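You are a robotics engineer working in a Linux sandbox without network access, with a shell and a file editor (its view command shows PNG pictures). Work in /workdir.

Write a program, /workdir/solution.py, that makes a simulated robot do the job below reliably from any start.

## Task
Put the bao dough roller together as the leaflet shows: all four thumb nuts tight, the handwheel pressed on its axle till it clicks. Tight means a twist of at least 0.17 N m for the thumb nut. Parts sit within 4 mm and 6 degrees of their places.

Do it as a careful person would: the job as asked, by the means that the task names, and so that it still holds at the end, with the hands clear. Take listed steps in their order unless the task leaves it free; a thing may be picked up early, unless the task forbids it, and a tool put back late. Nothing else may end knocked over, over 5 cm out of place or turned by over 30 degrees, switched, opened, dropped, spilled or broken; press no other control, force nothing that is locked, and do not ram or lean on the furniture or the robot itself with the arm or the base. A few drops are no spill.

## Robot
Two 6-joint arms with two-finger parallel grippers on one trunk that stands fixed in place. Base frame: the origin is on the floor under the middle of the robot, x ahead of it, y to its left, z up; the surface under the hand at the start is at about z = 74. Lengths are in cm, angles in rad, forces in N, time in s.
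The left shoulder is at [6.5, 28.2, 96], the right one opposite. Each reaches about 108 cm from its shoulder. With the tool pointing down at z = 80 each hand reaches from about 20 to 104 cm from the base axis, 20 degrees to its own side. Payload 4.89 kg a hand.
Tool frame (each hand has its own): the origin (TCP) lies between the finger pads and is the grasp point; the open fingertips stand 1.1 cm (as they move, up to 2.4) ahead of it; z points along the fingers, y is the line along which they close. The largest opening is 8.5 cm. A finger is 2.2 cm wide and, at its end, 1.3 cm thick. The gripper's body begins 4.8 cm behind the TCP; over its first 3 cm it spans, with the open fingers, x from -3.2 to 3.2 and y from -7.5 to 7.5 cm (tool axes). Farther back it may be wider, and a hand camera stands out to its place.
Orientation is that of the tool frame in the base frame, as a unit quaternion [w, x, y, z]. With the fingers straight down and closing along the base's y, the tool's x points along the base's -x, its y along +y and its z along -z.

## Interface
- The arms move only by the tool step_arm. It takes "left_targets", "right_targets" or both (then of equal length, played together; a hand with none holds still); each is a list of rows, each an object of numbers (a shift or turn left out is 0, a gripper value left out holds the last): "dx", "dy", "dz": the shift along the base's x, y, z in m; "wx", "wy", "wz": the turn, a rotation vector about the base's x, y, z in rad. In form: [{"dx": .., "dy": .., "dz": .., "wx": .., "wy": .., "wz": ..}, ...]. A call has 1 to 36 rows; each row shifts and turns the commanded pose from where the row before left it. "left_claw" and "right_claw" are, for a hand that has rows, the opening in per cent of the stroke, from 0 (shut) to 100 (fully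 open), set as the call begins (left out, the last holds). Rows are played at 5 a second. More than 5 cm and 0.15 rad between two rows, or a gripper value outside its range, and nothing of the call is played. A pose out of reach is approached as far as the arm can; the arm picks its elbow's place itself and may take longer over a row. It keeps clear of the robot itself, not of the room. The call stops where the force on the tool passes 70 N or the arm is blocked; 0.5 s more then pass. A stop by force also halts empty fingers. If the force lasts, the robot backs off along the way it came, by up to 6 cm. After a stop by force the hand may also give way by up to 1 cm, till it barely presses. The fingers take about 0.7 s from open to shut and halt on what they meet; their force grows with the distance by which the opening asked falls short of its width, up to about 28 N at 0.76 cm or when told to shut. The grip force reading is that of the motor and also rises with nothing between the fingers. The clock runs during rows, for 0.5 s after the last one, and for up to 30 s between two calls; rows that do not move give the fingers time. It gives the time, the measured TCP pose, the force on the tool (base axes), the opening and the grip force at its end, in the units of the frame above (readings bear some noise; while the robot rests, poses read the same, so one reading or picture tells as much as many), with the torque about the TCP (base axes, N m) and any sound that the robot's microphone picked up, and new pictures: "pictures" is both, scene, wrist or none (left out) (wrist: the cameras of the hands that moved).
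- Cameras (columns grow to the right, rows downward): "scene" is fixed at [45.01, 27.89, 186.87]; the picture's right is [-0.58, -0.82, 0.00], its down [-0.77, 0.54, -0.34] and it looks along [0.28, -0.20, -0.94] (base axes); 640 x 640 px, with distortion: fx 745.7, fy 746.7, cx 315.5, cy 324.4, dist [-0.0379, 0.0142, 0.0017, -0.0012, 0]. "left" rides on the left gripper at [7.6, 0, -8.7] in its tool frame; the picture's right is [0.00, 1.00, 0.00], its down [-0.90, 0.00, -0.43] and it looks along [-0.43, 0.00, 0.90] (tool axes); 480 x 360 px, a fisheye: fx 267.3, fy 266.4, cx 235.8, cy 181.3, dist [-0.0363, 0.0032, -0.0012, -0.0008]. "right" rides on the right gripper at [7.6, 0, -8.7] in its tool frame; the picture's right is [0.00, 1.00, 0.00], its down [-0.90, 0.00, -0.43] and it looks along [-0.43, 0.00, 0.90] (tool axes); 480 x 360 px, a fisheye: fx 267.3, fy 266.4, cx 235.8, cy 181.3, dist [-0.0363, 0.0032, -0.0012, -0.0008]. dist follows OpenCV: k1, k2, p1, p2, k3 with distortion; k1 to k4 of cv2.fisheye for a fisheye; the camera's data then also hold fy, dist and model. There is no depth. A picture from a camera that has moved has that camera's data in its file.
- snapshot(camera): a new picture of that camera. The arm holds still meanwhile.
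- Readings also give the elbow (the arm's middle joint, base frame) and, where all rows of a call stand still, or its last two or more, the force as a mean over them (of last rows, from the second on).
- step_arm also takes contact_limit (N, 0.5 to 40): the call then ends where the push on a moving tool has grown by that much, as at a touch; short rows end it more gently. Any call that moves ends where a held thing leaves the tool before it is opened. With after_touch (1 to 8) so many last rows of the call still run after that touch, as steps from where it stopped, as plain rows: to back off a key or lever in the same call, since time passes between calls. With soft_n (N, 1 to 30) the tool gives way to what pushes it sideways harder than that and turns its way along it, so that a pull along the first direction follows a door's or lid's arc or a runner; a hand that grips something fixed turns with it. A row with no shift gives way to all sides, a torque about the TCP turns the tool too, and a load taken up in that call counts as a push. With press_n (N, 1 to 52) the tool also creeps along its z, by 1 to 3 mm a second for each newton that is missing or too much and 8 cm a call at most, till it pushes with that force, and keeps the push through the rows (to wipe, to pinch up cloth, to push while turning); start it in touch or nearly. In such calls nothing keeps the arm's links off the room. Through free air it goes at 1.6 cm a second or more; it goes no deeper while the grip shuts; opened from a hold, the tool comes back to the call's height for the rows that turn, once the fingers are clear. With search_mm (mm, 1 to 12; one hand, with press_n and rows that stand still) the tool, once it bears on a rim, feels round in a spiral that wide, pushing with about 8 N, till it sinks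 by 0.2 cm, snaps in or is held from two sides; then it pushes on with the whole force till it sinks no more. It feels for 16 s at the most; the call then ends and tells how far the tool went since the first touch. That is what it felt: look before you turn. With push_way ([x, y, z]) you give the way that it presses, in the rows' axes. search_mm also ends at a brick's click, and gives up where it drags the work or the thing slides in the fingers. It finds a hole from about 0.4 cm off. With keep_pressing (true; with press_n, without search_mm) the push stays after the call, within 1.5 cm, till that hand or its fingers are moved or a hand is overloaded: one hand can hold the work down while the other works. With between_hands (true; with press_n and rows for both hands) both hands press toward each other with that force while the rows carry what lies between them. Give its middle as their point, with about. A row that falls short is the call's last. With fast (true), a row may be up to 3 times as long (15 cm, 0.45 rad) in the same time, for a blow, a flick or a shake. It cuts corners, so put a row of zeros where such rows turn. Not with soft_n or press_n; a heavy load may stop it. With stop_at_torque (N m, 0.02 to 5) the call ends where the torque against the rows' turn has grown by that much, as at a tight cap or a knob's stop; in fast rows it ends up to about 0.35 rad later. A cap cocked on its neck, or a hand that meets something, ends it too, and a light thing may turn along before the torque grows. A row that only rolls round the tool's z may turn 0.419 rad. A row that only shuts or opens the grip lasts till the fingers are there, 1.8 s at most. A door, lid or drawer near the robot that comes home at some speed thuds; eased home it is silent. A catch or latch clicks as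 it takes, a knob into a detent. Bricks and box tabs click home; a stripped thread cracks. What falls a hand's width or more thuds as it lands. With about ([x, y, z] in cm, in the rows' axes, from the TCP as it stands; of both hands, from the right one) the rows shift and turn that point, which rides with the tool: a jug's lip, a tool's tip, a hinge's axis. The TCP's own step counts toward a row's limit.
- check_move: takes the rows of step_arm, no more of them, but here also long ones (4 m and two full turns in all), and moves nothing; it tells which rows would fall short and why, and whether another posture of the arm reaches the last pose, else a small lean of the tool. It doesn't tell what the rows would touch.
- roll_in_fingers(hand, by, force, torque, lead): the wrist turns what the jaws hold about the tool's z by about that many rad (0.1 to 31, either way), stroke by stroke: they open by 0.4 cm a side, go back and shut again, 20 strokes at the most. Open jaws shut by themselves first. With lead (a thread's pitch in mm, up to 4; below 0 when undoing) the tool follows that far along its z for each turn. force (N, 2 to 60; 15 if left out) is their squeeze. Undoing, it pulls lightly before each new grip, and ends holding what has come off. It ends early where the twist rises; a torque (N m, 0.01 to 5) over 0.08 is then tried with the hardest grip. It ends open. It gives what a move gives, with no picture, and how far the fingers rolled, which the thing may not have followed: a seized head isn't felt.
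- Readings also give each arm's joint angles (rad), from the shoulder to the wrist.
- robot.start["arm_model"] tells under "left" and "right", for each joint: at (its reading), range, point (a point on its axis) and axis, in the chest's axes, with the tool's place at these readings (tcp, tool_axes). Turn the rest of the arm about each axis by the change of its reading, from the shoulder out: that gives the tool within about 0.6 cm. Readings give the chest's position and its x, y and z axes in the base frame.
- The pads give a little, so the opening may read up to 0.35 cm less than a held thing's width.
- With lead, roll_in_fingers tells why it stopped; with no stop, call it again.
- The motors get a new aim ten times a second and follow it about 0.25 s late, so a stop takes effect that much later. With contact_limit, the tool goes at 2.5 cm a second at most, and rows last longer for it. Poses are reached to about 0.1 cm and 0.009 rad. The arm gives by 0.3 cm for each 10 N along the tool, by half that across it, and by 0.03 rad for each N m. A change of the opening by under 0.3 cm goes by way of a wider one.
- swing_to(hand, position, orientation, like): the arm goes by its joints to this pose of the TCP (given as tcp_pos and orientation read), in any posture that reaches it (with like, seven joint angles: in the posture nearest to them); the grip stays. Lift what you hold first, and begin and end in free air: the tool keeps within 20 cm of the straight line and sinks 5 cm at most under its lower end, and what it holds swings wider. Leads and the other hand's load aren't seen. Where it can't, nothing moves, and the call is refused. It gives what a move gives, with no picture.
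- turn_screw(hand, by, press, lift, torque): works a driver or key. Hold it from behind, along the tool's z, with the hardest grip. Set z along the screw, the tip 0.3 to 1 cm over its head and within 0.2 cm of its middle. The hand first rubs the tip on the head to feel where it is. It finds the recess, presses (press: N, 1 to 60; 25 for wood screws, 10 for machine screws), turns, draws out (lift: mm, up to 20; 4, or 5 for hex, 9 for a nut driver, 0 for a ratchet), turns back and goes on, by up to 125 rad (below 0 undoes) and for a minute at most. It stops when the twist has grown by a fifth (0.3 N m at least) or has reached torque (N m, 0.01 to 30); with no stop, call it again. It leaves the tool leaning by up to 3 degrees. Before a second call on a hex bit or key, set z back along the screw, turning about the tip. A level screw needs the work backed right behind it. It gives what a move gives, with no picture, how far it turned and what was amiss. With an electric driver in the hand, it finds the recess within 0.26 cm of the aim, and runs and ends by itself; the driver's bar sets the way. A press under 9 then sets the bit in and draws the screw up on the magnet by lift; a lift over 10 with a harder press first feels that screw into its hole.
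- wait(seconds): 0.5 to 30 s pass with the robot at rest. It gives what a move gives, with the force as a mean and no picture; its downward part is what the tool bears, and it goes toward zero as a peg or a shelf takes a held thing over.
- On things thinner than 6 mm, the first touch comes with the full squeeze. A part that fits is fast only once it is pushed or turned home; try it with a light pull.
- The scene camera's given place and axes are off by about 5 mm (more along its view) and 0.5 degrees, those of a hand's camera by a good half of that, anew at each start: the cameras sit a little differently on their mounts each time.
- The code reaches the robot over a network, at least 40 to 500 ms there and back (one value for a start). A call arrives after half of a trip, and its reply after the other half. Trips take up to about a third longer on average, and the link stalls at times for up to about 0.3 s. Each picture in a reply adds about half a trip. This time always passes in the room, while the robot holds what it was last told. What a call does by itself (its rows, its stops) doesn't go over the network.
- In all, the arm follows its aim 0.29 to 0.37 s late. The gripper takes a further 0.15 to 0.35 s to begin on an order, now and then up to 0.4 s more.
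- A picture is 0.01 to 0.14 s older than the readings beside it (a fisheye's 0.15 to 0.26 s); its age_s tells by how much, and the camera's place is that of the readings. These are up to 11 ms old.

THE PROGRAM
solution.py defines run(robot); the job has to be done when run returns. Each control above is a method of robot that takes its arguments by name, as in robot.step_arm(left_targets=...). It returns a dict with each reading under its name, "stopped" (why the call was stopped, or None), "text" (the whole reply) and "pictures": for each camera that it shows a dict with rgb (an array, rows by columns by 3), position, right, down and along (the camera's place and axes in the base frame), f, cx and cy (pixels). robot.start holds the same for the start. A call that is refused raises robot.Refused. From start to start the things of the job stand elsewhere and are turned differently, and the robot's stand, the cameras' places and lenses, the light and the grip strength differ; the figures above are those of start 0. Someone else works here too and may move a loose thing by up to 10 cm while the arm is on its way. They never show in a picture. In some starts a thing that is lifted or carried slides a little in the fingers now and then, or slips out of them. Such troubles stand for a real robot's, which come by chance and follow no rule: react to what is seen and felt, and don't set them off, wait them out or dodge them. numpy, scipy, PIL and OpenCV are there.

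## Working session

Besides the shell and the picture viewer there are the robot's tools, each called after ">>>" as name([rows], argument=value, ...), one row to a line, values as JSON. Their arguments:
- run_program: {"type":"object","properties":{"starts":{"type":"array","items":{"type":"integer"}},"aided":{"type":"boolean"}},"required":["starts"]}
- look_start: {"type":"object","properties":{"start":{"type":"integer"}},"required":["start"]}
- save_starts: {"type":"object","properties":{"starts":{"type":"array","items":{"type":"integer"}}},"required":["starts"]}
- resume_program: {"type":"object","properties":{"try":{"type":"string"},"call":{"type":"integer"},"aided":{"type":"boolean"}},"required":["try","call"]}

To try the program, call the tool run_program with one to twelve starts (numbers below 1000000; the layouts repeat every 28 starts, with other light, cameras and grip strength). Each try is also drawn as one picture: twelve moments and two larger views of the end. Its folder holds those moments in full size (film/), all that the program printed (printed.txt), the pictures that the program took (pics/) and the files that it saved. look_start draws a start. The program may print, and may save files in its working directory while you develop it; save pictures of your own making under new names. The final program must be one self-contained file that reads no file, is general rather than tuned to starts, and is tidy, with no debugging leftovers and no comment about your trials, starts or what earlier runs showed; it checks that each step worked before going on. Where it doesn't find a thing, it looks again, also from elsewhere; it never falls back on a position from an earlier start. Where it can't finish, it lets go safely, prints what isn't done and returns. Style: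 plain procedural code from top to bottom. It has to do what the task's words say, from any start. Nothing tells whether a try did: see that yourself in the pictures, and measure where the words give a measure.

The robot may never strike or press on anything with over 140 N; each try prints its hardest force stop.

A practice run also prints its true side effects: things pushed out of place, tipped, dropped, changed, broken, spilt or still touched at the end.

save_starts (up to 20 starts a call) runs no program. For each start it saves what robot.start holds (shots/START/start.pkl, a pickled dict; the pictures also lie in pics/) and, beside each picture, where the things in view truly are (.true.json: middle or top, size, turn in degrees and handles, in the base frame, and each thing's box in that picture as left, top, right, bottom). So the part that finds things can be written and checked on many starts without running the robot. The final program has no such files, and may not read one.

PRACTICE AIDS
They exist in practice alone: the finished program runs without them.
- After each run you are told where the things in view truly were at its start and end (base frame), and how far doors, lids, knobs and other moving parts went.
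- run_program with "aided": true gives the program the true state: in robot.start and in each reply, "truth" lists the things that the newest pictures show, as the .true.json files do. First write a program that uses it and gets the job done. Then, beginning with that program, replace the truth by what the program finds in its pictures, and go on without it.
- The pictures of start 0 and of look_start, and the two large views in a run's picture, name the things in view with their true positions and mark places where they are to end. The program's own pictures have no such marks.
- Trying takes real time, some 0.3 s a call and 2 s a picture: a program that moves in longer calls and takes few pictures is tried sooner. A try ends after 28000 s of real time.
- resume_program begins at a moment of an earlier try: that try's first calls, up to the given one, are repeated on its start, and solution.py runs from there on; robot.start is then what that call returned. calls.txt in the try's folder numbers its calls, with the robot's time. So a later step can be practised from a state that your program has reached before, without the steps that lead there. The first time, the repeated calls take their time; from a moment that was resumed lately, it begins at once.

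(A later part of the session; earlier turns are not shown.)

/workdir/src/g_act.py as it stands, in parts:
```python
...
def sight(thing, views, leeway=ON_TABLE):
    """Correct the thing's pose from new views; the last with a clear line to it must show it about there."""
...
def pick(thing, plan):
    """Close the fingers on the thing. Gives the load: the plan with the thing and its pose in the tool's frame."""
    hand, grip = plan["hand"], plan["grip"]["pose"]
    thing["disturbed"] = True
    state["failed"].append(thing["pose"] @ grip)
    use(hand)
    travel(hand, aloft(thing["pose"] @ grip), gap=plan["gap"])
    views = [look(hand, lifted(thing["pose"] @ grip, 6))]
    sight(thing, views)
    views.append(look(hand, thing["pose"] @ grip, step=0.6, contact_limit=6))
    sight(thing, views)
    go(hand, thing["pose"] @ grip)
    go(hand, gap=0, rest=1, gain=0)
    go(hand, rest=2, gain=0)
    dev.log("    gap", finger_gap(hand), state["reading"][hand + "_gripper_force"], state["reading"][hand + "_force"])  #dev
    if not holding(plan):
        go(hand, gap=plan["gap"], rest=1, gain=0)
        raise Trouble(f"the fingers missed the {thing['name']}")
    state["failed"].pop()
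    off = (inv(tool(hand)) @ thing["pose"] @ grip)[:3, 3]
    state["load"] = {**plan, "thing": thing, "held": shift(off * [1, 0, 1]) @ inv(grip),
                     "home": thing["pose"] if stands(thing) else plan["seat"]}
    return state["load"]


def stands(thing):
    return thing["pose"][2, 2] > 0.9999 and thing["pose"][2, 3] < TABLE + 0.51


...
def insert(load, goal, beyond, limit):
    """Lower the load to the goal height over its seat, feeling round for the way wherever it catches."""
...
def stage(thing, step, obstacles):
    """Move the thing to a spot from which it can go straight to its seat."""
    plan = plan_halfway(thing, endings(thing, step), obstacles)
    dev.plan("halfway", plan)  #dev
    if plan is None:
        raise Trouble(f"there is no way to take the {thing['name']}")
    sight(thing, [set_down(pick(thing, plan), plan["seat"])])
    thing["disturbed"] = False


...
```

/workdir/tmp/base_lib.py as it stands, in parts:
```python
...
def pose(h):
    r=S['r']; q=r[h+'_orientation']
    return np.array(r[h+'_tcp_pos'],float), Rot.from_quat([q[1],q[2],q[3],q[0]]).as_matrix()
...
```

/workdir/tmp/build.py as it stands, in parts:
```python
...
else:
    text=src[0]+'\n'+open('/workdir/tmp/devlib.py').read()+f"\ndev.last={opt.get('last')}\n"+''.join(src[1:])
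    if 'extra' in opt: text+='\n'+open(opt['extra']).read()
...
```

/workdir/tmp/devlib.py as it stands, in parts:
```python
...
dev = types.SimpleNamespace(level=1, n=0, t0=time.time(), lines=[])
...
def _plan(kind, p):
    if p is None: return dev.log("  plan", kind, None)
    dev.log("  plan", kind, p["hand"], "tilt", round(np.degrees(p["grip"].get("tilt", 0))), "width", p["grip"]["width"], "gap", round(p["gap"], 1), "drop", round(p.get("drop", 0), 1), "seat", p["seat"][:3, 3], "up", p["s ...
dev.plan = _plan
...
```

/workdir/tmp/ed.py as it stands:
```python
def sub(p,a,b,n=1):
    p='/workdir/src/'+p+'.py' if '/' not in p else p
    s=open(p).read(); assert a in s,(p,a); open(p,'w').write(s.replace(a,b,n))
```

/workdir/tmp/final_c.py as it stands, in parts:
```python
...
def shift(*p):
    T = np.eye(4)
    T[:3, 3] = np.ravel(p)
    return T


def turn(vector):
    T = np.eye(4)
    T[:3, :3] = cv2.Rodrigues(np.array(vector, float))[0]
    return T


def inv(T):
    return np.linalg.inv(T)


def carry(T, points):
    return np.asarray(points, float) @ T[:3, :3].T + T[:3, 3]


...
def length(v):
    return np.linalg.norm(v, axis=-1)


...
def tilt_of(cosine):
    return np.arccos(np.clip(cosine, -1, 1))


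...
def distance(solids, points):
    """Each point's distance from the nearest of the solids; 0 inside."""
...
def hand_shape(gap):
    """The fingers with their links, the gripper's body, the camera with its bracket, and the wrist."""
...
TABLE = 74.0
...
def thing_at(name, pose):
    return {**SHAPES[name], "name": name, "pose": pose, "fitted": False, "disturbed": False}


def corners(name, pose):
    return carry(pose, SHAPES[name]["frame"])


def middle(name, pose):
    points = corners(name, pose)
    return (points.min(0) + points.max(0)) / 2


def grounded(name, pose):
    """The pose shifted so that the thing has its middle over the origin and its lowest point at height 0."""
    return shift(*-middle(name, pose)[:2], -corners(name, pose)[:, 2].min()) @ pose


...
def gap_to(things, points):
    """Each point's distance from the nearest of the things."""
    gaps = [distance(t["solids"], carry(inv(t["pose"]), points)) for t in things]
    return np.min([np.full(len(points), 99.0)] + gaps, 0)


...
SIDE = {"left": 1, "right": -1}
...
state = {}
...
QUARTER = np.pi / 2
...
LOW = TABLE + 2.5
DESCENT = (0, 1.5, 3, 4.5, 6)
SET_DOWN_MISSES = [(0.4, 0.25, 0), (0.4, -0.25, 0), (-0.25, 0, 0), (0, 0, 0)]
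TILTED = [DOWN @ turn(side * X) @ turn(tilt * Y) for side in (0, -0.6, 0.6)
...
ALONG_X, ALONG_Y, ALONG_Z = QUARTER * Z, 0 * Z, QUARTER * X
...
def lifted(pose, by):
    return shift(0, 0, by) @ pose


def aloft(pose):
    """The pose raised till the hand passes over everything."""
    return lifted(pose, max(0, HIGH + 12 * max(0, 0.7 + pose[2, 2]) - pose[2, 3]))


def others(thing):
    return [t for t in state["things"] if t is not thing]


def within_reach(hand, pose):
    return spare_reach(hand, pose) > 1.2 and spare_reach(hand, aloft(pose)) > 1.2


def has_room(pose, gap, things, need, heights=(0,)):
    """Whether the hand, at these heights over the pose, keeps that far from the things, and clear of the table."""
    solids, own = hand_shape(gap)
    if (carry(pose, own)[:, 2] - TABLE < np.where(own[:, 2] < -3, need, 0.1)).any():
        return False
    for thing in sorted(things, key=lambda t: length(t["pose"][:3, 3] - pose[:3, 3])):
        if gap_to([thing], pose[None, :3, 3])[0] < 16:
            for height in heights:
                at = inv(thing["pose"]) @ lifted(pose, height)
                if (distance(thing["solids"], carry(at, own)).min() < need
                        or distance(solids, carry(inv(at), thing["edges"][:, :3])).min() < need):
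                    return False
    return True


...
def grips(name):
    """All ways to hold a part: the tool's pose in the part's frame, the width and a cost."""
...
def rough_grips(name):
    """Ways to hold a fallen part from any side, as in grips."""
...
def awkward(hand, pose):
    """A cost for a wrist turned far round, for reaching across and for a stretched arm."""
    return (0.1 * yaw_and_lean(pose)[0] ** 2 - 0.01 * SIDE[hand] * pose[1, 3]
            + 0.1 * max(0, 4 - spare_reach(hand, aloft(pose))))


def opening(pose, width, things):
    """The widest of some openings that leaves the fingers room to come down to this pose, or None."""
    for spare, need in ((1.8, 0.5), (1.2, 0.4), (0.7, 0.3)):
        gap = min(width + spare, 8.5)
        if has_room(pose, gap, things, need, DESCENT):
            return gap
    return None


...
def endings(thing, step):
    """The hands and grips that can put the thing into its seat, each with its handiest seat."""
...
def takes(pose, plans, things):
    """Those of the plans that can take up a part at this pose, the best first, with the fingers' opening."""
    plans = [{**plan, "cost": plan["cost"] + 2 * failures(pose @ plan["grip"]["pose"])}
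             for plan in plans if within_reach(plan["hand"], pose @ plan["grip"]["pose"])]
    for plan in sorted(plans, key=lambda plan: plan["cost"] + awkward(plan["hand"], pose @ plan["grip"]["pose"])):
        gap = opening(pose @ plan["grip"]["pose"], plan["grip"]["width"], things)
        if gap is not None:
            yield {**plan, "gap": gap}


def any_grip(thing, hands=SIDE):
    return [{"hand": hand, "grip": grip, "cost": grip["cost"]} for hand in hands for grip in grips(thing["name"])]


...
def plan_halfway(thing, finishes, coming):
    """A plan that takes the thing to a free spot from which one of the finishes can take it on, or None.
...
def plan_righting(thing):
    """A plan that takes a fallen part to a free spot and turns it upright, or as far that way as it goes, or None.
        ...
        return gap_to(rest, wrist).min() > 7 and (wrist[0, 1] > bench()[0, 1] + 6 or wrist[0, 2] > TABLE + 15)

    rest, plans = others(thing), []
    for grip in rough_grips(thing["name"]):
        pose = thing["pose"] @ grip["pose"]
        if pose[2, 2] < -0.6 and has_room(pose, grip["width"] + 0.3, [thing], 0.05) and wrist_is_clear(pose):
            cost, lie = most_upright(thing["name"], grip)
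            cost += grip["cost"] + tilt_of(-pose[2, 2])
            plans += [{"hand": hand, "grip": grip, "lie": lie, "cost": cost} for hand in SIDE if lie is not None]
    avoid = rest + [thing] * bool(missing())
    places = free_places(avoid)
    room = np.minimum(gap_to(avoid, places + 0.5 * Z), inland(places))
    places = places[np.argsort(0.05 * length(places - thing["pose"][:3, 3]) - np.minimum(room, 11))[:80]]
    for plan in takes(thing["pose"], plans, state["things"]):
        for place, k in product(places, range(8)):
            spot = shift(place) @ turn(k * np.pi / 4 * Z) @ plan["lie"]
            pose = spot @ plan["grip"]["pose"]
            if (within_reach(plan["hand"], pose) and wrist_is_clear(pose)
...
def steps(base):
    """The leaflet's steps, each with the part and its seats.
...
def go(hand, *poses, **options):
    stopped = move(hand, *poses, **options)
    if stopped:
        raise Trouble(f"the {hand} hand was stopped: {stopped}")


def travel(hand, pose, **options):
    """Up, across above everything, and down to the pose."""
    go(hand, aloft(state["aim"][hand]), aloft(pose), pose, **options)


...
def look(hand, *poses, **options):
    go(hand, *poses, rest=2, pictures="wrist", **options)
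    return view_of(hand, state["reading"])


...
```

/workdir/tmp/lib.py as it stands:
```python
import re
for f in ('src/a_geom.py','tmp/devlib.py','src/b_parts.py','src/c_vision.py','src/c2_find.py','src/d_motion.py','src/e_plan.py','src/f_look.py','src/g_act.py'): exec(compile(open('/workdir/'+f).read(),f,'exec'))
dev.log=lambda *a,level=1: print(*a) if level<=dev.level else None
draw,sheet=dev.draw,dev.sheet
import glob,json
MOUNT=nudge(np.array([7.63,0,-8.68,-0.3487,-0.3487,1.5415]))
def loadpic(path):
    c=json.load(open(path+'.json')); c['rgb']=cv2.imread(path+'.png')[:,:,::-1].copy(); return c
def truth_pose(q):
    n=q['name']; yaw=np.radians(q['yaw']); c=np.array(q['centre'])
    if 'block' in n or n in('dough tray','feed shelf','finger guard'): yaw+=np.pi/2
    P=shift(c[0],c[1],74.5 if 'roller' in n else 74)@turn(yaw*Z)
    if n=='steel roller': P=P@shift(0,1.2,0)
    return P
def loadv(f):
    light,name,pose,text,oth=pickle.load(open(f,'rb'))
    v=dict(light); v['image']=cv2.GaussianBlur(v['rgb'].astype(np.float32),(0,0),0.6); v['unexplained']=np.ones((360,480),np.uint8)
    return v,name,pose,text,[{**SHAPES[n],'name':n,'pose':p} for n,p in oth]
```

```bash
cd /workdir; grep -n "TROUBLE" runs/036_start143/log.txt; awk '/STEP thumb nut/{n++} n>=3' runs/036_start143/log.txt | grep -v " stock " | cut -c1-250 | head -70
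```

```text
26:[  103.5 c26] TROUBLE the right hand was stopped: stopped in row 8 (right hand): the held thing left the tool; the commanded pose is now the measured one
230:[ 1445.6 c393] TROUBLE the right hand was stopped: stopped in row 12 (right hand): the held thing left the tool; the commanded pose is now the measured one
235:[ 1514.0 c411] TROUBLE there is no way to take the thumb nut
238:[ 1554.1 c422] TROUBLE there is no way to take the thumb nut
241:[ 1581.5 c432] TROUBLE there is no way to take the thumb nut
244:[ 1609.1 c442] TROUBLE there is no way to take the thumb nut
247:[ 1637.2 c452] TROUBLE there is no way to take the thumb nut
250:[ 1664.9 c462] TROUBLE there is no way to take the thumb nut
[ 1402.3 c373] STEP thumb nut [ 97.243 -20.933  74.   ]
[ 1402.3 c373]   plan halfway right tilt 15 width 2.2 gap 4.0 drop 0 seat [ 84.523 -21.988  74.   ] up [0. 0. 1.] cost 1.05
[ 1407.1 c375]     sight thumb nut [ 97.096 -20.877  74.   ] off 0.157 support 0.85 err [-0.    0.02  0.  ] tilt 0
[ 1410.6 c376]     sight thumb nut [ 97.106 -20.881  74.   ] off 0.011 support 0.69 err [0.01 0.02 0.  ] tilt 0
[ 1414.1 c379]     gap 2.18 19.5 [1.2, -0.2, 0.9]
[ 1416.2 c380]     carry 15 heights [3. 3. 3. 3. 3.]
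[ 1420.3 c381]     in hand [-0.003  0.009  0.035] [-0.    -0.008  0.   ] support 0.66 gap 2.18 err [ 0.02 -0.02  0.06] tilt 1 prior err [ 0.02 -0.02  0.02] tilt 1
[ 1424.9 c383]     STOP [-0.096 -0.076 -0.524] [-0.1, -1.0, 0.7] [-0.01, -0.03, 0.02] 2.18 stopped in row 9 (right hand): the force on the tool changed by as much as was asked; the commanded pose now lies on the row's line, as far along as the tool g
[ 1428.6 c386]     sight thumb nut [ 84.597 -22.051  74.   ] off 0.097 support 0.7 err [-0.   -0.05 -0.  ] tilt 0
[ 1428.6 c386]   plan direct right tilt 0 width 2.2 gap 4.0 drop 0.0 seat [ 77.116 -14.996  84.2  ] up [-0. -0.  1.] cost -0.15
[ 1434.7 c388]     sight thumb nut [ 84.593 -22.043  74.   ] off 0.008 support 0.75 err [-0.01 -0.04 -0.  ] tilt 0
[ 1438.3 c389]     sight thumb nut [ 84.639 -22.039  74.   ] off 0.045 support 0.67 err [ 0.04 -0.04 -0.  ] tilt 0
[ 1441.5 c392]     gap 2.15 20.2 [0.1, -0.8, -0.5]
[ 1445.6 c393]     STOP [-0.067  0.011  1.421] [-0.1, -0.2, 0.9] [-0.02, 0.02, -0.02] 0.0 stopped in row 12 (right hand): the held thing left the tool; the commanded pose is now the measured one
[ 1445.6 c393] TROUBLE the right hand was stopped: stopped in row 12 (right hand): the held thing left the tool; the commanded pose is now the measured one
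[ 1493.2 c408]     fallen thumb nut [ 81.397 -18.109  74.758] up [-0.01  -0.043  0.999] 0.77 err [-0.   -0.01  0.08] tilt 0
[ 1514.0 c411]     fallen thumb nut [ 81.399 -18.127  74.777] up [-0.006 -0.057  0.998] 0.77 err [-0.   -0.03  0.09] tilt 0
[ 1514.0 c411] STEP thumb nut [ 81.431 -18.082  74.   ]
[ 1514.0 c411]   plan halfway None
[ 1514.0 c411] TROUBLE there is no way to take the thumb nut
[ 1554.1 c422] STEP thumb nut [ 81.46  -18.134  74.   ]
[ 1554.1 c422]   plan halfway None
[ 1554.1 c422] TROUBLE there is no way to take the thumb nut
[ 1581.5 c432] STEP thumb nut [ 81.481 -18.166  74.   ]
[ 1581.5 c432]   plan halfway None
[ 1581.5 c432] TROUBLE there is no way to take the thumb nut
[ 1609.1 c442] STEP thumb nut [ 81.485 -18.13   74.   ]
[ 1609.1 c442]   plan halfway None
[ 1609.1 c442] TROUBLE there is no way to take the thumb nut
[ 1637.2 c452] STEP thumb nut [ 81.482 -18.154  74.   ]
[ 1637.2 c452]   plan halfway None
[ 1637.2 c452] TROUBLE there is no way to take the thumb nut
[ 1664.9 c462] STEP thumb nut [ 81.473 -18.172  74.   ]
[ 1664.9 c462]   plan halfway None
[ 1664.9 c462] TROUBLE there is no way to take the thumb nut
```

View /workdir/runs/036_start143/film.png

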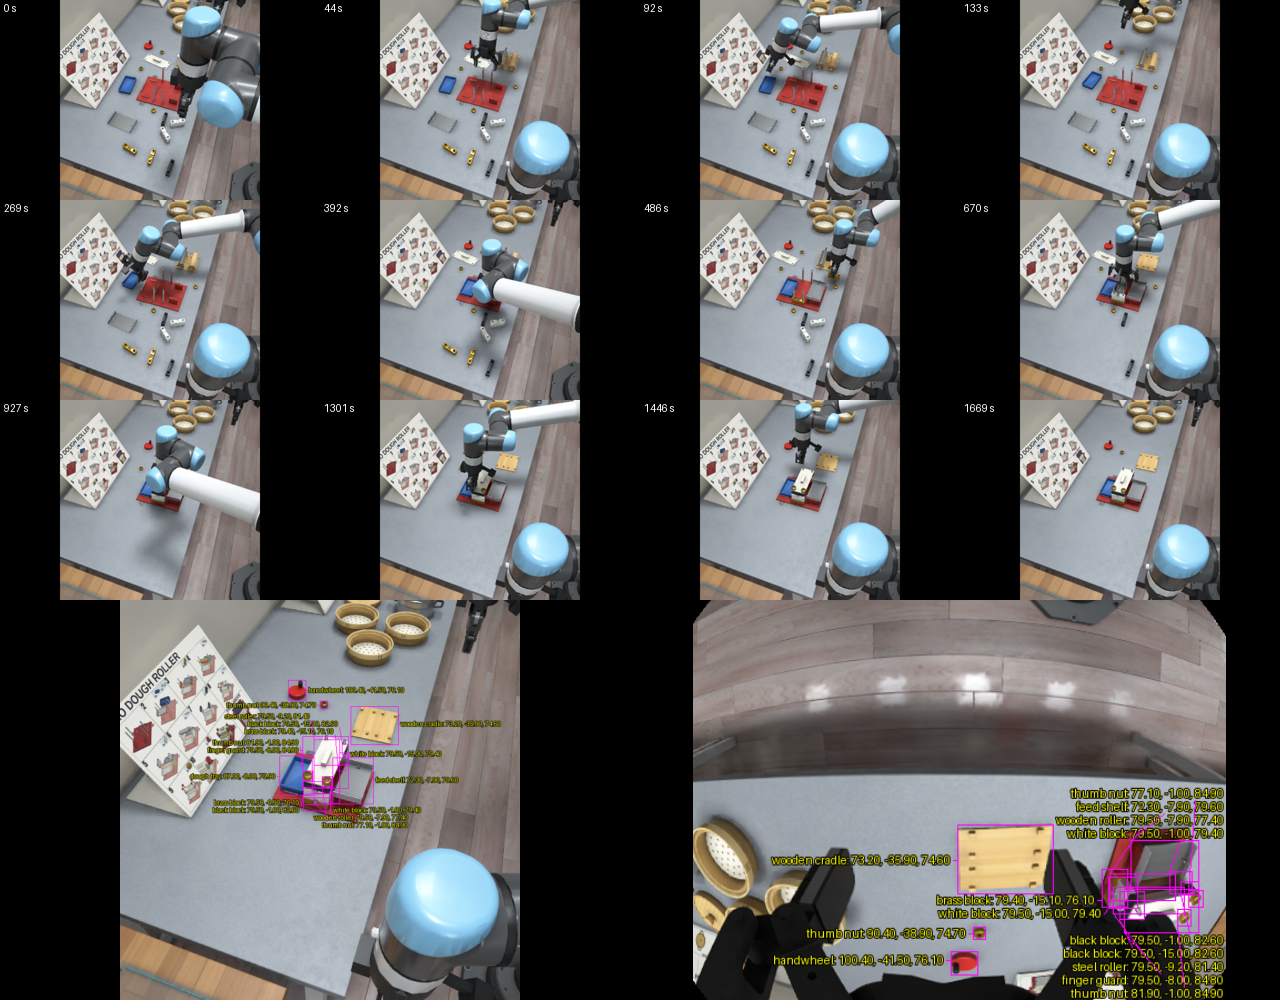

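```bash
cd /workdir; cat > tmp/t_map.py <<'EOF'
import sys; sys.path.insert(0,'tmp')
exec(open('/workdir/tmp/lib.py').read())
import time
dev.level=0
base=shift(79.5,-8,TABLE) if 'far' in sys.argv else shift(74.5,2,TABLE)
S=steps(base)
state.update(base=base,failed=[],reading={})
fixed=[thing_at('base',base)]+[{**thing_at(s['name'],s['seats'][0]),'fitted':True} for s in S[:11]]
rows=[]; t0=time.time()
for v in np.arange(16,-16.1,-1):
    row=''
    for u in np.arange(-15,16.1,1):
        nut=thing_at('thumb nut',base@shift(u,v,0))
        if gap_to(fixed,corners('thumb nut',nut['pose'])).min()<0.02 or (abs(u-0.3)<11.3 and abs(v)<8.8): row+='  '; continue
        state['things']=fixed+[nut]
        row+='. ' if next(takes(nut['pose'],any_grip(nut),fixed),None) else 'X '
    print(f'{v:4.0f}',row,flush=True)
print(time.time()-t0)
EOF
python3 tmp/t_map.py
```

```text
  16 . . . . . . . . . . . . . . . . . . . . . . . . . . . . . . . . 
  15 . . . . . . . . . . . . . . . . . . . . . . . . . . . . . . . . 
  14 . . . . . . . . . . . . . . . . . . . . . . . . . . . . . . . . 
  13 . . . . . . . . . . . . . . . . . . . . . . . . . . . . . . . . 
  12 . . . . . . . . . . . . . . . . . . . . . .       . . . . . . . 
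  11 . . . . . . . . . . . . . . . . . . . . .           . . . . . . 
  10 . . . . . . . . . . . . . . . . . . . . X           . . . . . . 
   9 . . .                                                   . . . . 
   8 . . .                                                   X . . . 
   7 . . .                                                   X X . . 
   6 . . .                                                   X X . . 
   5 . . .                                                   X X . . 
   4 . . .                                                   X X . . 
   3 . . .                                                   X X . . 
   2 . . .                                                   X X . . 
   1 . . .                                                   X X . . 
   0 . . .                                                   X X . . 
  -1 . . .                                                   X X . . 
  -2 . . .                                                   X X . . 
  -3 . . .                                                   X X . . 
  -4 . . .                                                   X X . . 
  -5 . . .                                                   X X . . 
  -6 . . .                                                   X X . . 
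  -7 . . .                                                   X X . . 
  -8 . . .                                                   X . . . 
  -9 . . .                                                   . . . . 
 -10 . . . . . . . . . . . . X X . . . X X . X           . . . . . . 
 -11 . . . . . . . . . . . . . . . . . . . . .           . . . . . . 
 -12 . . . . . . . . . . . . . . . . . . . . . .       . . . . . . . 
 -13 . . . . . . . . . . . . . . . . . . . . . . . . . . . . . . . . 
 -14 . . . . . . . . . . . . . . . . . . . . . . . . . . . . . . . . 
 -15 . . . . . . . . . . . . . . . . . . . . . . . . . . . . . . . . 
 -16 . . . . . . . . . . . . . . . . . . . . . . . . . . . . . . . . 
111.87036180496216
```

```bash
cd /workdir/tmp; cp -r ../src ../src_bak_0050; cat > e1.py <<'EOF'
from ed import sub
sub('e_plan','''DESCENT = (0, 1.5, 3, 4.5, 6)
''','''DESCENT = np.outer((0, 1.5, 3, 4.5, 6), Z)
''')
sub('e_plan','''def has_room(pose, gap, things, need, heights=(0,)):
    """Whether the hand, at these heights over the pose, keeps that far from the things, and clear of the table."""''','''def has_room(pose, gap, things, need, offsets=(0 * Z,)):
    """Whether the hand, at these offsets from the pose, keeps that far from the things, and clear of the table."""''')
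sub('e_plan','''            for height in heights:
                at = inv(thing["pose"]) @ lifted(pose, height)''','''            for offset in offsets:
                at = inv(thing["pose"]) @ shift(offset) @ pose''')
sub('e_plan','''def opening(pose, width, things):
    """The widest of some openings that leaves the fingers room to come down to this pose, or None."""
    for spare, need in ((1.8, 0.5), (1.2, 0.4), (0.7, 0.3)):
        gap = min(width + spare, 8.5)
        if has_room(pose, gap, things, need, DESCENT):
            return gap
    return None
''','''def way_in(plan, pose, things):
    """The plan with the widest opening that leaves the fingers room to come down to this pose, or None.

    In a cramped place they keep less room, and come down to a retreat from which they go in along their length.
    """
    margins, retreat, offsets = [(1.8, 0.5), (1.2, 0.4), (0.7, 0.3)], 0 * Z, DESCENT
    if plan.get("cramped"):
        margins, retreat = [(1.2, 0.4), (0.7, 0.2), (0.4, 0.08)], -5 * pose[:3, 2]
        offsets = np.vstack([np.linspace(0 * Z, retreat, 4, endpoint=False), retreat + DESCENT])
    for spare, need in margins:
        gap = min(plan["grip"]["width"] + spare, 8.5)
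        if has_room(pose, gap, things, need, offsets) and within_reach(plan["hand"], shift(retreat) @ pose):
            return {**plan, "gap": gap, "retreat": shift(retreat)}
    return None
''')
sub('e_plan','''    """Those of the plans that can take up a part at this pose, the best first, with the fingers' opening."""''','''    """Those of the plans that can take up a part at this pose, the best first, each with its way in."""''')
sub('e_plan','''    for plan in sorted(plans, key=lambda plan: plan["cost"] + awkward(plan["hand"], pose @ plan["grip"]["pose"])):
        gap = opening(pose @ plan["grip"]["pose"], plan["grip"]["width"], things)
        if gap is not None:
            yield {**plan, "gap": gap}
''','''    plans.sort(key=lambda plan: plan["cost"] + awkward(plan["hand"], pose @ plan["grip"]["pose"]))
    return filter(None, (way_in(plan, pose @ plan["grip"]["pose"], things) for plan in plans))
''')
sub('e_plan','''            plans += [{"hand": hand, "grip": grip, "lie": lie, "cost": cost} for hand in SIDE if lie is not None]
''','''            plans += [{"hand": hand, "grip": grip, "lie": lie, "cramped": cramped, "cost": cost + 8 * cramped}
                      for hand, cramped in product(SIDE, (False, True)) if lie is not None]
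''')
sub('g_act','''    travel(hand, aloft(thing["pose"] @ grip), gap=plan["gap"])
    views = [look(hand, lifted(thing["pose"] @ grip, 6))]
    sight(thing, views)
    views.append(look(hand, thing["pose"] @ grip, step=0.6, contact_limit=6))
''','''    travel(hand, aloft(retreat @ thing["pose"] @ grip), gap=plan["gap"])
    views = [look(hand, lifted(retreat @ thing["pose"] @ grip, 6))]
    sight(thing, views)
    views.append(look(hand, retreat @ thing["pose"] @ grip, thing["pose"] @ grip, step=0.6, contact_limit=6))
''')
sub('g_act','''    hand, grip = plan["hand"], plan["grip"]["pose"]
    thing["disturbed"] = True''','''    hand, grip, retreat = plan["hand"], plan["grip"]["pose"], plan["retreat"]
    thing["disturbed"] = True''')
sub('g_act','''                     "home": thing["pose"] if stands(thing) else plan["seat"]}
''','''                     "home": thing["pose"] if stands(thing) and not plan.get("cramped") else plan["seat"]}
    if plan.get("cramped"):
        go(hand, retreat @ state["aim"][hand], step=0.6, contact_limit=15)
''')
sub('g_act','''    """Move the thing to a spot from which it can go straight to its seat."""
    plan = plan_halfway(thing, endings(thing, step), obstacles)
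''','''    """Move the thing to a spot from which it can go straight to its seat, or else at least into the open."""
    plan = plan_halfway(thing, endings(thing, step), obstacles) or plan_righting(thing)
''')
sub('devlib.py' if False else '/workdir/tmp/devlib.py','''"cost", round(p["cost"], 2))''','''"cost", round(p["cost"], 2), "CRAMPED" * bool(p.get("cramped")))''')
EOF
python3 e1.py; cd ..; cat > tmp/t_map2.py <<'EOF'
import sys; sys.path.insert(0,'tmp')
exec(open('/workdir/tmp/lib.py').read())
import time
cv2.setNumThreads(1)
dev.level=0
base=shift(79.5,-8,TABLE) if 'far' in sys.argv else shift(74.5,2,TABLE)
S=steps(base)
state.update(base=base,failed=[],reading={})
fixed=[thing_at('base',base)]+[{**thing_at(s['name'],s['seats'][0]),'fitted':True} for s in S[:11]]
missing=lambda: []
t0=time.time()
P=[(u,-10) for u in (-3,-2,-1,0,1,2,2.5,3,5)]+[(5,10),(2,10),(0,10)]+[(u,v) for u in (12.75,13.3,14,15,16) for v in (-6,0,5)]
for u,v in P:
    nut=thing_at('thumb nut',base@shift(u,v,0)); state['things']=fixed+[nut]; t=time.time()
    if next(takes(nut['pose'],any_grip(nut),fixed),None): print(u,v,'ordinary'); continue
    p=plan_righting(nut)
    print(u,v,p and (p['hand'],p['cramped'],round(p['gap'],1),round(np.degrees(tilt_of(-(nut['pose']@p['grip']['pose'])[2,2]))),p['seat'][2,2].round(2)),f'{time.time()-t:.0f}s',flush=True)
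EOF
(python3 tmp/t_map2.py > tmp/o1.txt &  python3 tmp/t_map2.py far > tmp/o2.txt; wait); paste tmp/o1.txt tmp/o2.txt
```

```text
-3 -10 None 5s	-3 -10 None 2s
-2 -10 None 4s	-2 -10 None 1s
-1 -10 ordinary	-1 -10 ordinary
0 -10 ordinary	0 -10 ordinary
1 -10 ordinary	1 -10 ordinary
2 -10 None 3s	2 -10 None 1s
2.5 -10 None 3s	2.5 -10 None 2s
3 -10 None 2s	3 -10 None 2s
5 -10 None 2s	5 -10 None 3s
5 10 None 2s	5 10 None 2s
2 10 ordinary	2 10 ordinary
0 10 ordinary	0 10 ordinary
12.75 -6 None 1s	12.75 -6 None 1s
12.75 0 None 0s	12.75 0 None 0s
12.75 5 None 1s	12.75 5 None 0s
13.3 -6 None 1s	13.3 -6 None 1s
13.3 0 None 1s	13.3 0 None 0s
13.3 5 None 1s	13.3 5 None 0s
14 -6 ('right', True, 2.9, 8, np.float64(1.0)) 1s	14 -6 ('right', True, 2.6, 15, np.float64(1.0)) 1s
14 0 ('left', True, 2.6, 7, np.float64(1.0)) 1s	14 0 None 0s
14 5 ('left', True, 2.9, 7, np.float64(1.0)) 1s	14 5 None 0s
15 -6 ordinary	15 -6 ordinary
15 0 ordinary	15 0 ordinary
15 5 ordinary	15 5 ordinary
16 -6 ordinary	16 -6 ordinary
16 0 ordinary	16 0 ordinary
16 5 ordinary	16 5 ordinary
```

```bash
cd /workdir; cat > tmp/t_map3.py <<'EOF'
import sys; sys.path.insert(0,'tmp')
exec(open('/workdir/tmp/lib.py').read())
dev.level=0
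base=shift(74.5,2,TABLE)
S=steps(base)
state.update(base=base,failed=[],reading={})
fixed=[thing_at('base',base)]+[{**thing_at(s['name'],s['seats'][0]),'fitted':True} for s in S[:11]]
def worst(pose,gap,things,offsets):
    solids,own=hand_shape(gap); out=[]
    for t in things:
        d=min(min(distance(t["solids"], carry(inv(t["pose"])@shift(o)@pose, own)).min(), distance(solids, carry(inv(inv(t["pose"])@shift(o)@pose), t["edges"][:, :3])).min()) for o in offsets)
        out.append((round(d,2),t['name']))
    return min(out)
for u,v in ((2,-10),(-2,-10),(5,10),(13.3,0)):
    nut=thing_at('thumb nut',base@shift(u,v,0)); state['things']=fixed+[nut]; res=[]
    for grip in rough_grips('thumb nut'):
        pose=nut['pose']@grip['pose']
        if pose[2,2]<-0.5 and has_room(pose,2.5,[nut],0.05):
            wrist = carry(pose, [(0, 0, -17), (0, 0, -24.2)])
            reach=[h for h in SIDE if within_reach(h,pose)]
            if not reach: continue
            r=-5*pose[:3,2]
            res.append((worst(pose,2.6,fixed,[0*Z]),worst(pose,2.6,fixed,np.vstack([np.linspace(0 * Z, r, 4, endpoint=False), r + DESCENT])),round(gap_to(fixed,wrist).min(),1),pose[:3,2].round(2),pose[:3,1].round(2),grip['cost'],reach))
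    print(u,v,len(res))
    for r in sorted(res,key=lambda r:-r[1][0]-0.1*r[0][0])[:5]: print('  ',*r)
EOF
python3 tmp/t_map3.py
```

```text
2 -10 65
   (np.float64(0.0), 'base') (np.float64(0.0), 'base') 8.2 [ 0.26  0.   -0.97] [0. 1. 0.] 1 ['left', 'right']
   (np.float64(0.0), 'base') (np.float64(0.0), 'base') 8.8 [ 0.13  0.   -0.99] [0. 1. 0.] 1 ['left', 'right']
   (np.float64(0.0), 'base') (np.float64(0.0), 'base') 8.5 [ 0.  0. -1.] [0. 1. 0.] 0.5 ['left', 'right']
   (np.float64(0.0), 'base') (np.float64(0.0), 'base') 8.8 [ 0.  0. -1.] [0. 1. 0.] 1 ['left', 'right']
   (np.float64(0.0), 'base') (np.float64(0.0), 'base') 8.9 [-0.13  0.   -0.99] [0. 1. 0.] 1 ['right']
-2 -10 66
   (np.float64(0.0), 'base') (np.float64(0.0), 'base') 9.3 [ 0.26  0.   -0.97] [0. 1. 0.] 1 ['left', 'right']
   (np.float64(0.0), 'base') (np.float64(0.0), 'base') 8.9 [ 0.13  0.   -0.99] [0. 1. 0.] 1 ['left', 'right']
   (np.float64(0.0), 'base') (np.float64(0.0), 'base') 8.5 [ 0.  0. -1.] [0. 1. 0.] 0.5 ['left', 'right']
   (np.float64(0.0), 'base') (np.float64(0.0), 'base') 8.8 [ 0.  0. -1.] [0. 1. 0.] 1 ['left', 'right']
   (np.float64(0.0), 'base') (np.float64(0.0), 'base') 8.8 [-0.13  0.   -0.99] [0. 1. 0.] 1 ['left', 'right']
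5 10 61
   (np.float64(0.0), 'base') (np.float64(0.0), 'base') 8.5 [ 0.26  0.   -0.97] [0. 1. 0.] 1 ['left', 'right']
   (np.float64(0.0), 'base') (np.float64(0.0), 'base') 8.6 [ 0.13  0.   -0.99] [0. 1. 0.] 1 ['left', 'right']
   (np.float64(0.0), 'base') (np.float64(0.0), 'base') 8.8 [ 0.  0. -1.] [0. 1. 0.] 0.5 ['left']
   (np.float64(0.0), 'base') (np.float64(0.0), 'base') 9.1 [ 0.  0. -1.] [0. 1. 0.] 1 ['left']
   (np.float64(0.0), 'base') (np.float64(0.0), 'base') 9.9 [-0.13  0.   -0.99] [0. 1. 0.] 1 ['left']
13.3 0 14
   (np.float64(0.0), 'finger guard') (np.float64(0.0), 'finger guard') 10.3 [ 0.26  0.   -0.97] [0. 1. 0.] 1 ['left', 'right']
   (np.float64(0.0), 'finger guard') (np.float64(0.0), 'finger guard') 12.1 [ 0.13  0.   -0.99] [0. 1. 0.] 1 ['left']
   (np.float64(0.0), 'base') (np.float64(0.0), 'base') 10.7 [ 0.22  0.13 -0.97] [-0.5   0.87  0.  ] 1 ['left', 'right']
   (np.float64(0.0), 'base') (np.float64(0.0), 'base') 10.7 [ 0.22  0.13 -0.97] [ 0.5  -0.87  0.  ] 1 ['left']
   (np.float64(0.0), 'base') (np.float64(0.0), 'base') 11.5 [ 0.13  0.22 -0.97] [-0.87  0.5   0.  ] 1 ['right']
```

```bash
cd /workdir/tmp; cat > e1.py <<'EOF'
from ed import sub
sub('e_plan','''def any_grip(thing, hands=SIDE):
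    return [{"hand": hand, "grip": grip, "cost": grip["cost"]} for hand in hands for grip in grips(thing["name"])]
''','''def any_grip(thing, hands=SIDE, cramped=False):
    return [{"hand": hand, "grip": grip, "cramped": cramped, "cost": grip["cost"]}
            for hand in hands for grip in grips(thing["name"])]
''')
sub('e_plan','''    base, rest = state["base"], others(thing) + coming
    starts = [plan for hand in SIDE for plan in islice(takes(thing["pose"], any_grip(thing, [hand]), others(thing)), 6)]
    starts.sort(key=lambda plan: plan["cost"])
''','''    def best_takes(cramped):
        return [plan for hand in SIDE
                for plan in islice(takes(thing["pose"], any_grip(thing, [hand], cramped), others(thing)), 6)]

    base, rest = state["base"], others(thing) + coming
    starts = sorted(best_takes(False) or best_takes(True), key=lambda plan: plan["cost"])
''')
sub('e_plan','''    **{name: [((0, 0, tall / 2), ALONG_X, 6.6)]''','''    "thumb nut": [((0, 0, 0.7), ALONG_Z, 1.4)],
    **{name: [((0, 0, tall / 2), ALONG_X, 6.6)]''')
EOF
python3 e1.py; cd ..; python3 - <<'EOF'
s=open('tmp/t_map2.py').read()
s=s.replace("p=plan_righting(nut)","p=next(takes(nut['pose'],any_grip(nut,SIDE,True),fixed),None); p=p and {**p,'seat':2*np.eye(4)} or plan_righting(nut)")
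open('tmp/t_map2.py','w').write(s)
EOF
(python3 tmp/t_map2.py > tmp/o1.txt &  python3 tmp/t_map2.py far > tmp/o2.txt; wait); paste tmp/o1.txt tmp/o2.txt
```

```text
-3 -10 ('right', True, 2.9, 22, np.float64(2.0)) 2s	-3 -10 ('right', True, 2.9, 22, np.float64(2.0)) 2s
-2 -10 ('right', True, 2.6, 22, np.float64(2.0)) 1s	-2 -10 ('right', True, 2.6, 22, np.float64(2.0)) 1s
-1 -10 ordinary	-1 -10 ordinary
0 -10 ordinary	0 -10 ordinary
1 -10 ordinary	1 -10 ordinary
2 -10 ('right', True, 2.6, 22, np.float64(2.0)) 1s	2 -10 ('right', True, 2.6, 22, np.float64(2.0)) 1s
2.5 -10 ('right', True, 2.6, 22, np.float64(2.0)) 1s	2.5 -10 ('right', True, 2.6, 22, np.float64(2.0)) 1s
3 -10 ('right', True, 2.9, 22, np.float64(2.0)) 1s	3 -10 ('right', True, 2.9, 22, np.float64(2.0)) 1s
5 -10 ('right', True, 2.9, 8, np.float64(1.0)) 6s	5 -10 ('right', True, 2.9, 8, np.float64(1.0)) 8s
5 10 ('left', True, 2.6, 30, np.float64(2.0)) 1s	5 10 ('left', True, 2.6, 30, np.float64(2.0)) 1s
2 10 ordinary	2 10 ordinary
0 10 ordinary	0 10 ordinary
12.75 -6 None 4s	12.75 -6 None 4s
12.75 0 None 2s	12.75 0 None 2s
12.75 5 ('left', True, 2.9, 0, np.float64(1.0)) 2s	12.75 5 None 2s
13.3 -6 None 5s	13.3 -6 None 5s
13.3 0 None 2s	13.3 0 None 2s
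13.3 5 None 2s	13.3 5 None 2s
14 -6 ('right', True, 2.6, 8, np.float64(2.0)) 1s	14 -6 ('right', True, 2.6, 8, np.float64(2.0)) 1s
14 0 ('left', True, 2.6, 8, np.float64(2.0)) 0s	14 0 ('right', True, 2.6, 22, np.float64(2.0)) 0s
14 5 ('left', True, 2.6, 8, np.float64(2.0)) 0s	14 5 ('left', True, 2.6, 22, np.float64(2.0)) 0s
15 -6 ordinary	15 -6 ordinary
15 0 ordinary	15 0 ordinary
15 5 ordinary	15 5 ordinary
16 -6 ordinary	16 -6 ordinary
16 0 ordinary	16 0 ordinary
16 5 ordinary	16 5 ordinary
```

```bash
cd /workdir; cat > tmp/t_map4.py <<'EOF'
import sys; sys.path.insert(0,'tmp')
exec(open('/workdir/tmp/lib.py').read())
import time
cv2.setNumThreads(1)
dev.level=0
base=shift(79.5,-8,TABLE) if 'far' in sys.argv else shift(74.5,2,TABLE)
S=steps(base)
state.update(base=base,failed=[],reading={})
fixed=[thing_at('base',base)]+[{**thing_at(s['name'],s['seats'][0]),'fitted':True} for s in S[:11]]
missing=lambda: []
side=lambda yaw: turn(yaw*Z)@grounded('thumb nut',turn(QUARTER*X))
flip=grounded('thumb nut',turn(np.pi*X))
P=[('tray',shift(u,v,1.1)) for u,v in ((5.8,0),(7.5,0),(9.2,0),(5.8,4),(7.5,4),(9.2,4),(9.2,-4))]
P+=[('shelf',shift(u,v,5.0)) for u,v in ((-5,0),(-7,0),(-9.5,0),(-5,3.4),(-9,4.4))]
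P+=[('guard',shift(u,v,10.2)) for u,v in ((2,0),(0,4.5),(0,7),(-2,3))]
P+=[('plate',shift(u,v,0.8)) for u,v in ((5,7.5),(9,7.5),(-5,7.5),(-9,7.5),(-5,-7.5),(-10,0),(5,-7.5))]
P+=[('side',shift(u,v,0)@side(y)) for u,v in ((0,10),(2,-10),(5,10),(-5,-10),(-12.2,0),(14,0),(0,12),(0,-12)) for y in (0,QUARTER)]
P+=[('flip',shift(u,v,0)@flip) for u,v in ((0,10),(2,-10),(5,10),(-5,-10),(-12.2,0),(14,0),(0,12),(0,-12),(0,20))]
P+=[('side',shift(0,20,0)@side(y)) for y in (0,0.7,QUARTER)]
for k,pose in P:
    nut=thing_at('thumb nut',base@pose); state['things']=fixed+[nut]; t=time.time()
    p=plan_righting(nut)
    print(k,middle('thumb nut',pose).round(1),pose[:3,2].round(0),p and f"{p['hand']} {p['cramped']} w{p['grip']['width']} c{p['grip']['cost']} gap {p['gap']:.1f} tilt {np.degrees(tilt_of(-(nut['pose']@p['grip']['pose'])[2,2])):.0f} up {p['seat'][2,2]:.2f}",flush=True)
EOF
(python3 tmp/t_map4.py > tmp/o1.txt &  python3 tmp/t_map4.py far > tmp/o2.txt; wait); paste tmp/o1.txt <(sed 's/.*\] //' tmp/o2.txt)
```

```text
tray [5.8 0.  1.8] [0. 0. 1.] left False w2.2 c2.5 gap 2.9 tilt 7 up 1.00	None
tray [7.5 0.  1.8] [0. 0. 1.] left False w2.2 c1 gap 4.0 tilt 0 up 1.00	right False w2.2 c1 gap 4.0 tilt 0 up 1.00
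tray [9.2 0.  1.8] [0. 0. 1.] left True w2.2 c1 gap 2.9 tilt 0 up 1.00	None
tray [5.8 4.  1.8] [0. 0. 1.] None	None
tray [7.5 4.  1.8] [0. 0. 1.] None	None
tray [9.2 4.  1.8] [0. 0. 1.] None	None
tray [ 9.2 -4.   1.8] [0. 0. 1.] None	None
shelf [-5.   0.   5.7] [0. 0. 1.] left False w2.2 c1 gap 2.9 tilt 8 up 1.00	right False w2.2 c1 gap 2.9 tilt 8 up 1.00
shelf [-7.   0.   5.7] [0. 0. 1.] left False w2.2 c1 gap 4.0 tilt 0 up 1.00	right False w2.2 c1 gap 4.0 tilt 0 up 1.00
shelf [-9.5  0.   5.7] [0. 0. 1.] left False w2.2 c1 gap 4.0 tilt 0 up 1.00	right False w2.2 c1 gap 4.0 tilt 0 up 1.00
shelf [-5.   3.4  5.7] [0. 0. 1.] None	None
shelf [-9.   4.4  5.7] [0. 0. 1.] left False w2.2 c2.5 gap 2.9 tilt 30 up 1.00	right False w2.2 c2.5 gap 2.9 tilt 30 up 1.00
guard [ 2.   0.  10.9] [0. 0. 1.] left False w2.2 c2.5 gap 2.9 tilt 15 up 1.00	right True w2.2 c1 gap 2.9 tilt 0 up 1.00
guard [ 0.   4.5 10.9] [0. 0. 1.] left False w2.2 c1 gap 4.0 tilt 0 up 1.00	right False w2.2 c1 gap 4.0 tilt 0 up 1.00
guard [ 0.   7.  10.9] [0. 0. 1.] left False w2.2 c1 gap 4.0 tilt 0 up 1.00	right False w2.2 c1 gap 4.0 tilt 0 up 1.00
guard [-2.   3.  10.9] [0. 0. 1.] left False w2.2 c1 gap 4.0 tilt 0 up 1.00	right False w2.2 c1 gap 4.0 tilt 0 up 1.00
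plate [5.  7.5 1.5] [0. 0. 1.] None	None
plate [9.  7.5 1.5] [0. 0. 1.] left False w2.2 c1 gap 2.9 tilt 0 up 1.00	left False w2.2 c2.5 gap 4.0 tilt 30 up 1.00
plate [-5.   7.5  1.5] [0. 0. 1.] None	None
plate [-9.   7.5  1.5] [0. 0. 1.] left False w2.2 c1 gap 2.9 tilt 7 up 1.00	right False w2.2 c1 gap 2.9 tilt 7 up 1.00
plate [-5.  -7.5  1.5] [0. 0. 1.] None	None
plate [-10.    0.    1.5] [0. 0. 1.] left True w2.2 c2.5 gap 2.6 tilt 38 up 1.00	right True w2.2 c2.5 gap 2.6 tilt 38 up 1.00
plate [ 5.  -7.5  1.5] [0. 0. 1.] None	None
side [ 0.  10.   1.1] [ 0. -1.  0.] left False w2.2 c2.5 gap 4.0 tilt 15 up 0.71	left False w2.2 c2.5 gap 4.0 tilt 15 up 0.71
side [-0.  10.   1.1] [ 1. -0.  0.] left False w1.4 c1 gap 2.6 tilt 22 up -0.00	left False w1.4 c1 gap 2.6 tilt 22 up -0.00
side [  2.  -10.    1.1] [ 0. -1.  0.] right True w2.2 c1 gap 3.4 tilt 30 up 0.92	right True w2.2 c1 gap 3.4 tilt 30 up 0.92
side [  2.  -10.    1.1] [ 1. -0.  0.] right True w1.4 c2.5 gap 1.8 tilt 23 up 0.56	right True w1.4 c2.5 gap 1.8 tilt 23 up 0.56
side [ 5.  10.   1.1] [ 0. -1.  0.] left False w2.2 c2.5 gap 4.0 tilt 15 up 0.71	left False w2.2 c2.5 gap 4.0 tilt 15 up 0.71
side [ 5.  10.   1.1] [ 1. -0.  0.] left False w1.4 c2.5 gap 2.6 tilt 22 up 0.56	left False w1.4 c2.5 gap 2.6 tilt 22 up 0.56
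side [ -5.  -10.    1.1] [ 0. -1.  0.] right False w2.2 c1 gap 4.0 tilt 38 up 0.92	right False w2.2 c1 gap 4.0 tilt 38 up 0.92
side [ -5.  -10.    1.1] [ 1. -0.  0.] right False w1.4 c1 gap 3.2 tilt 38 up -0.00	right False w1.4 c1 gap 3.2 tilt 38 up -0.00
side [-12.2   0.    1.1] [ 0. -1.  0.] left False w1.4 c2.5 gap 2.6 tilt 8 up 0.56	right False w1.4 c2.5 gap 2.6 tilt 8 up 0.56
side [-12.2   0.    1.1] [ 1. -0.  0.] left False w2.2 c1 gap 2.9 tilt 23 up 0.38	right False w2.2 c1 gap 2.9 tilt 23 up 0.38
side [14.   0.   1.1] [ 0. -1.  0.] left False w1.4 c2.5 gap 2.1 tilt 8 up 0.56	None
side [14.   0.   1.1] [ 1. -0.  0.] left False w1.4 c2.5 gap 2.1 tilt 22 up 0.56	None
side [ 0.  12.   1.1] [ 0. -1.  0.] left False w2.2 c1 gap 4.0 tilt 7 up 0.71	left False w2.2 c1 gap 4.0 tilt 7 up 0.71
side [-0.  12.   1.1] [ 1. -0.  0.] left False w1.4 c0.5 gap 2.1 tilt 8 up -0.00	left False w1.4 c0.5 gap 2.1 tilt 8 up -0.00
side [  0.  -12.    1.1] [ 0. -1.  0.] right False w2.2 c1 gap 4.0 tilt 30 up 0.92	right False w2.2 c1 gap 4.0 tilt 30 up 0.92
side [ -0.  -12.    1.1] [ 1. -0.  0.] right False w1.4 c2.5 gap 2.1 tilt 0 up 0.56	right False w1.4 c2.5 gap 2.1 tilt 0 up 0.56
flip [ 0.  10.   0.7] [ 0. -0. -1.] left False w2.2 c2.5 gap 4.0 tilt 30 up -0.00	left False w2.2 c2.5 gap 4.0 tilt 30 up -0.00
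flip [  2.  -10.    0.7] [ 0. -0. -1.] right True w2.2 c2.5 gap 3.4 tilt 30 up 0.00	right True w2.2 c2.5 gap 3.4 tilt 30 up 0.00
flip [ 5.  10.   0.7] [ 0. -0. -1.] None	None
flip [ -5.  -10.    0.7] [ 0. -0. -1.] right False w2.2 c2.5 gap 2.9 tilt 30 up 0.00	right False w2.2 c2.5 gap 2.9 tilt 30 up 0.00
flip [-12.2   0.    0.7] [ 0. -0. -1.] left False w2.2 c2.5 gap 4.0 tilt 30 up -0.00	right False w2.2 c2.5 gap 4.0 tilt 30 up -0.00
flip [14.   0.   0.7] [ 0. -0. -1.] left True w2.2 c2.5 gap 2.6 tilt 8 up -0.38	None
flip [ 0.  12.   0.7] [ 0. -0. -1.] left False w2.2 c2.5 gap 4.0 tilt 30 up -0.00	left False w2.2 c2.5 gap 4.0 tilt 30 up -0.00
flip [  0.  -12.    0.7] [ 0. -0. -1.] right False w2.2 c2.5 gap 4.0 tilt 30 up 0.00	right False w2.2 c2.5 gap 4.0 tilt 30 up 0.00
flip [ 0.  20.   0.7] [ 0. -0. -1.] left False w2.2 c2.5 gap 4.0 tilt 30 up -0.00	left False w2.2 c2.5 gap 4.0 tilt 30 up -0.00
side [ 0.  20.   1.1] [ 0. -1.  0.] left False w2.2 c1 gap 4.0 tilt 22 up 0.87	left False w2.2 c1 gap 4.0 tilt 22 up 0.87
side [ 0.  20.   1.1] [ 1. -1.  0.] left False w2.2 c1 gap 4.0 tilt 30 up 0.92	left False w2.2 c1 gap 4.0 tilt 8 up 0.79
side [-0.  20.   1.1] [ 1. -0.  0.] left False w2.2 c1 gap 4.0 tilt 30 up 0.92	left False w2.2 c1 gap 4.0 tilt 8 up 0.79
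```

```bash
cd /workdir; cat > tmp/slips.py <<'EOF'
import re,glob,numpy as np
n=0
for f in sorted(glob.glob('runs/03[156]_*/log.txt')+glob.glob('runs/037*/log.txt')):
    L=open(f).read().splitlines(); n+=1
    b=np.array(re.search(r'calibrated left \[(.*?)\]',' '.join(L)).group(1).split(),float)
    for i,l in enumerate(L):
        if 'TROUBLE' in l and ('left the tool' in l or 'slipped' in l):
            prev=[x for x in L[:i] if ' sight ' in x][-1]
            name=re.search(r'sight ([a-z ]+) \[(.*?)\]',prev); p0=np.array(name.group(2).split(),float)
            fal=[x for x in L[i:i+40] if 'fallen' in x][:2]
            m=re.search(r'\[([^\]]*)\] up \[(.*?)\]',fal[-1].split('fallen')[1]) if fal else None
            plan=[x for x in L[:i] if ' plan ' in x][-1].split()[3:6]
            last=L[i-2].split(']')[1].split()[0]
            print(f[5:-8],name.group(1),plan[0:2],last,re.search(r'row \d+',l).group(0) if 'row' in l else '', 'from',(p0[:2]-b).round(0),'to',m and (np.array(m.group(1).split(),float)-[*b,74]).round(1), m and round(float(m.group(2).split()[2]),1))
print(n)
EOF
python3 tmp/slips.py
```

```text
031_start63 feed shelf ['plan', 'direct'] carry row 8 from [20. 32.] to [17.1 30.8  1.1] 1.0
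031_start70 black block ['plan', 'direct'] carry row 1 from [-10.  40.] to [-10.1  40.7   0.9] -0.0
031_start81 handwheel ['plan', 'direct'] carry row 10 from [ 28. -39.] to [ 20.9 -31.3   2.1] 1.0
035_start118 brass block ['plan', 'direct'] carry row 13 from [ 7. 18.] to [5.  9.4 1.5] 0.2
035_start118 thumb nut ['plan', 'halfway'] carry  from [18. -9.] to [ 15.  -10.    0.8] 1.0
035_start118 thumb nut ['plan', 'direct'] carry row 15 from [ 10. -33.] to [  5.4 -17.2   0.8] 1.0
035_start118 handwheel ['plan', 'direct'] gap row 5 from [ 15. -41.] to [ 14.9 -40.9   2.2] 1.0
035_start124 white block ['plan', 'direct'] gap row 5 from [-8. 27.] to [-8.5 27.3  2.1] 1.0
035_start132 brass block ['plan', 'direct'] carry row 2 from [-14.  14.] to [-14.7  16.5   0.9] 0.0
035_start132 handwheel ['plan', 'direct'] carry row 23 from [  5. -16.] to [ 12.1 -17.3   2.1] -0.9
035_start134 thumb nut ['plan', 'direct'] carry row 23 from [  3. -14.] to [  9.2 -13.5   0.8] 1.0
036_start124 brass block ['plan', 'direct'] gap row 5 from [-11.  12.] to [-10.9  12.1   1.4] 1.0
036_start124 thumb nut ['plan', 'direct'] gap row 6 from [ 9. 15.] to [ 9.2 14.7  0.8] 1.0
036_start143 dough tray ['plan', 'halfway'] carry row 8 from [19.  1.] to [ 19.1 -23.3   1. ] 1.0
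036_start143 thumb nut ['plan', 'direct'] gap row 12 from [  5. -14.] to [  1.9 -10.1   0.8] 1.0
036_start144 thumb nut ['plan', 'halfway'] carry row 1 from [ 19. -13.] to [ 18.3 -11.2   1.1] -0.0
036_start144 thumb nut ['plan', 'righting'] carry row 14 from [ 19. -12.] to [ 11.  -19.3   1.1] -0.0
036_start146 black block ['plan', 'direct'] carry row 7 from [ 6. 12.] to [-1.4 23.   0.9] 0.0
036_start148 dough tray ['plan', 'direct'] gap row 5 from [20.  7.] to [20.   6.7  1. ] 1.0
32
```

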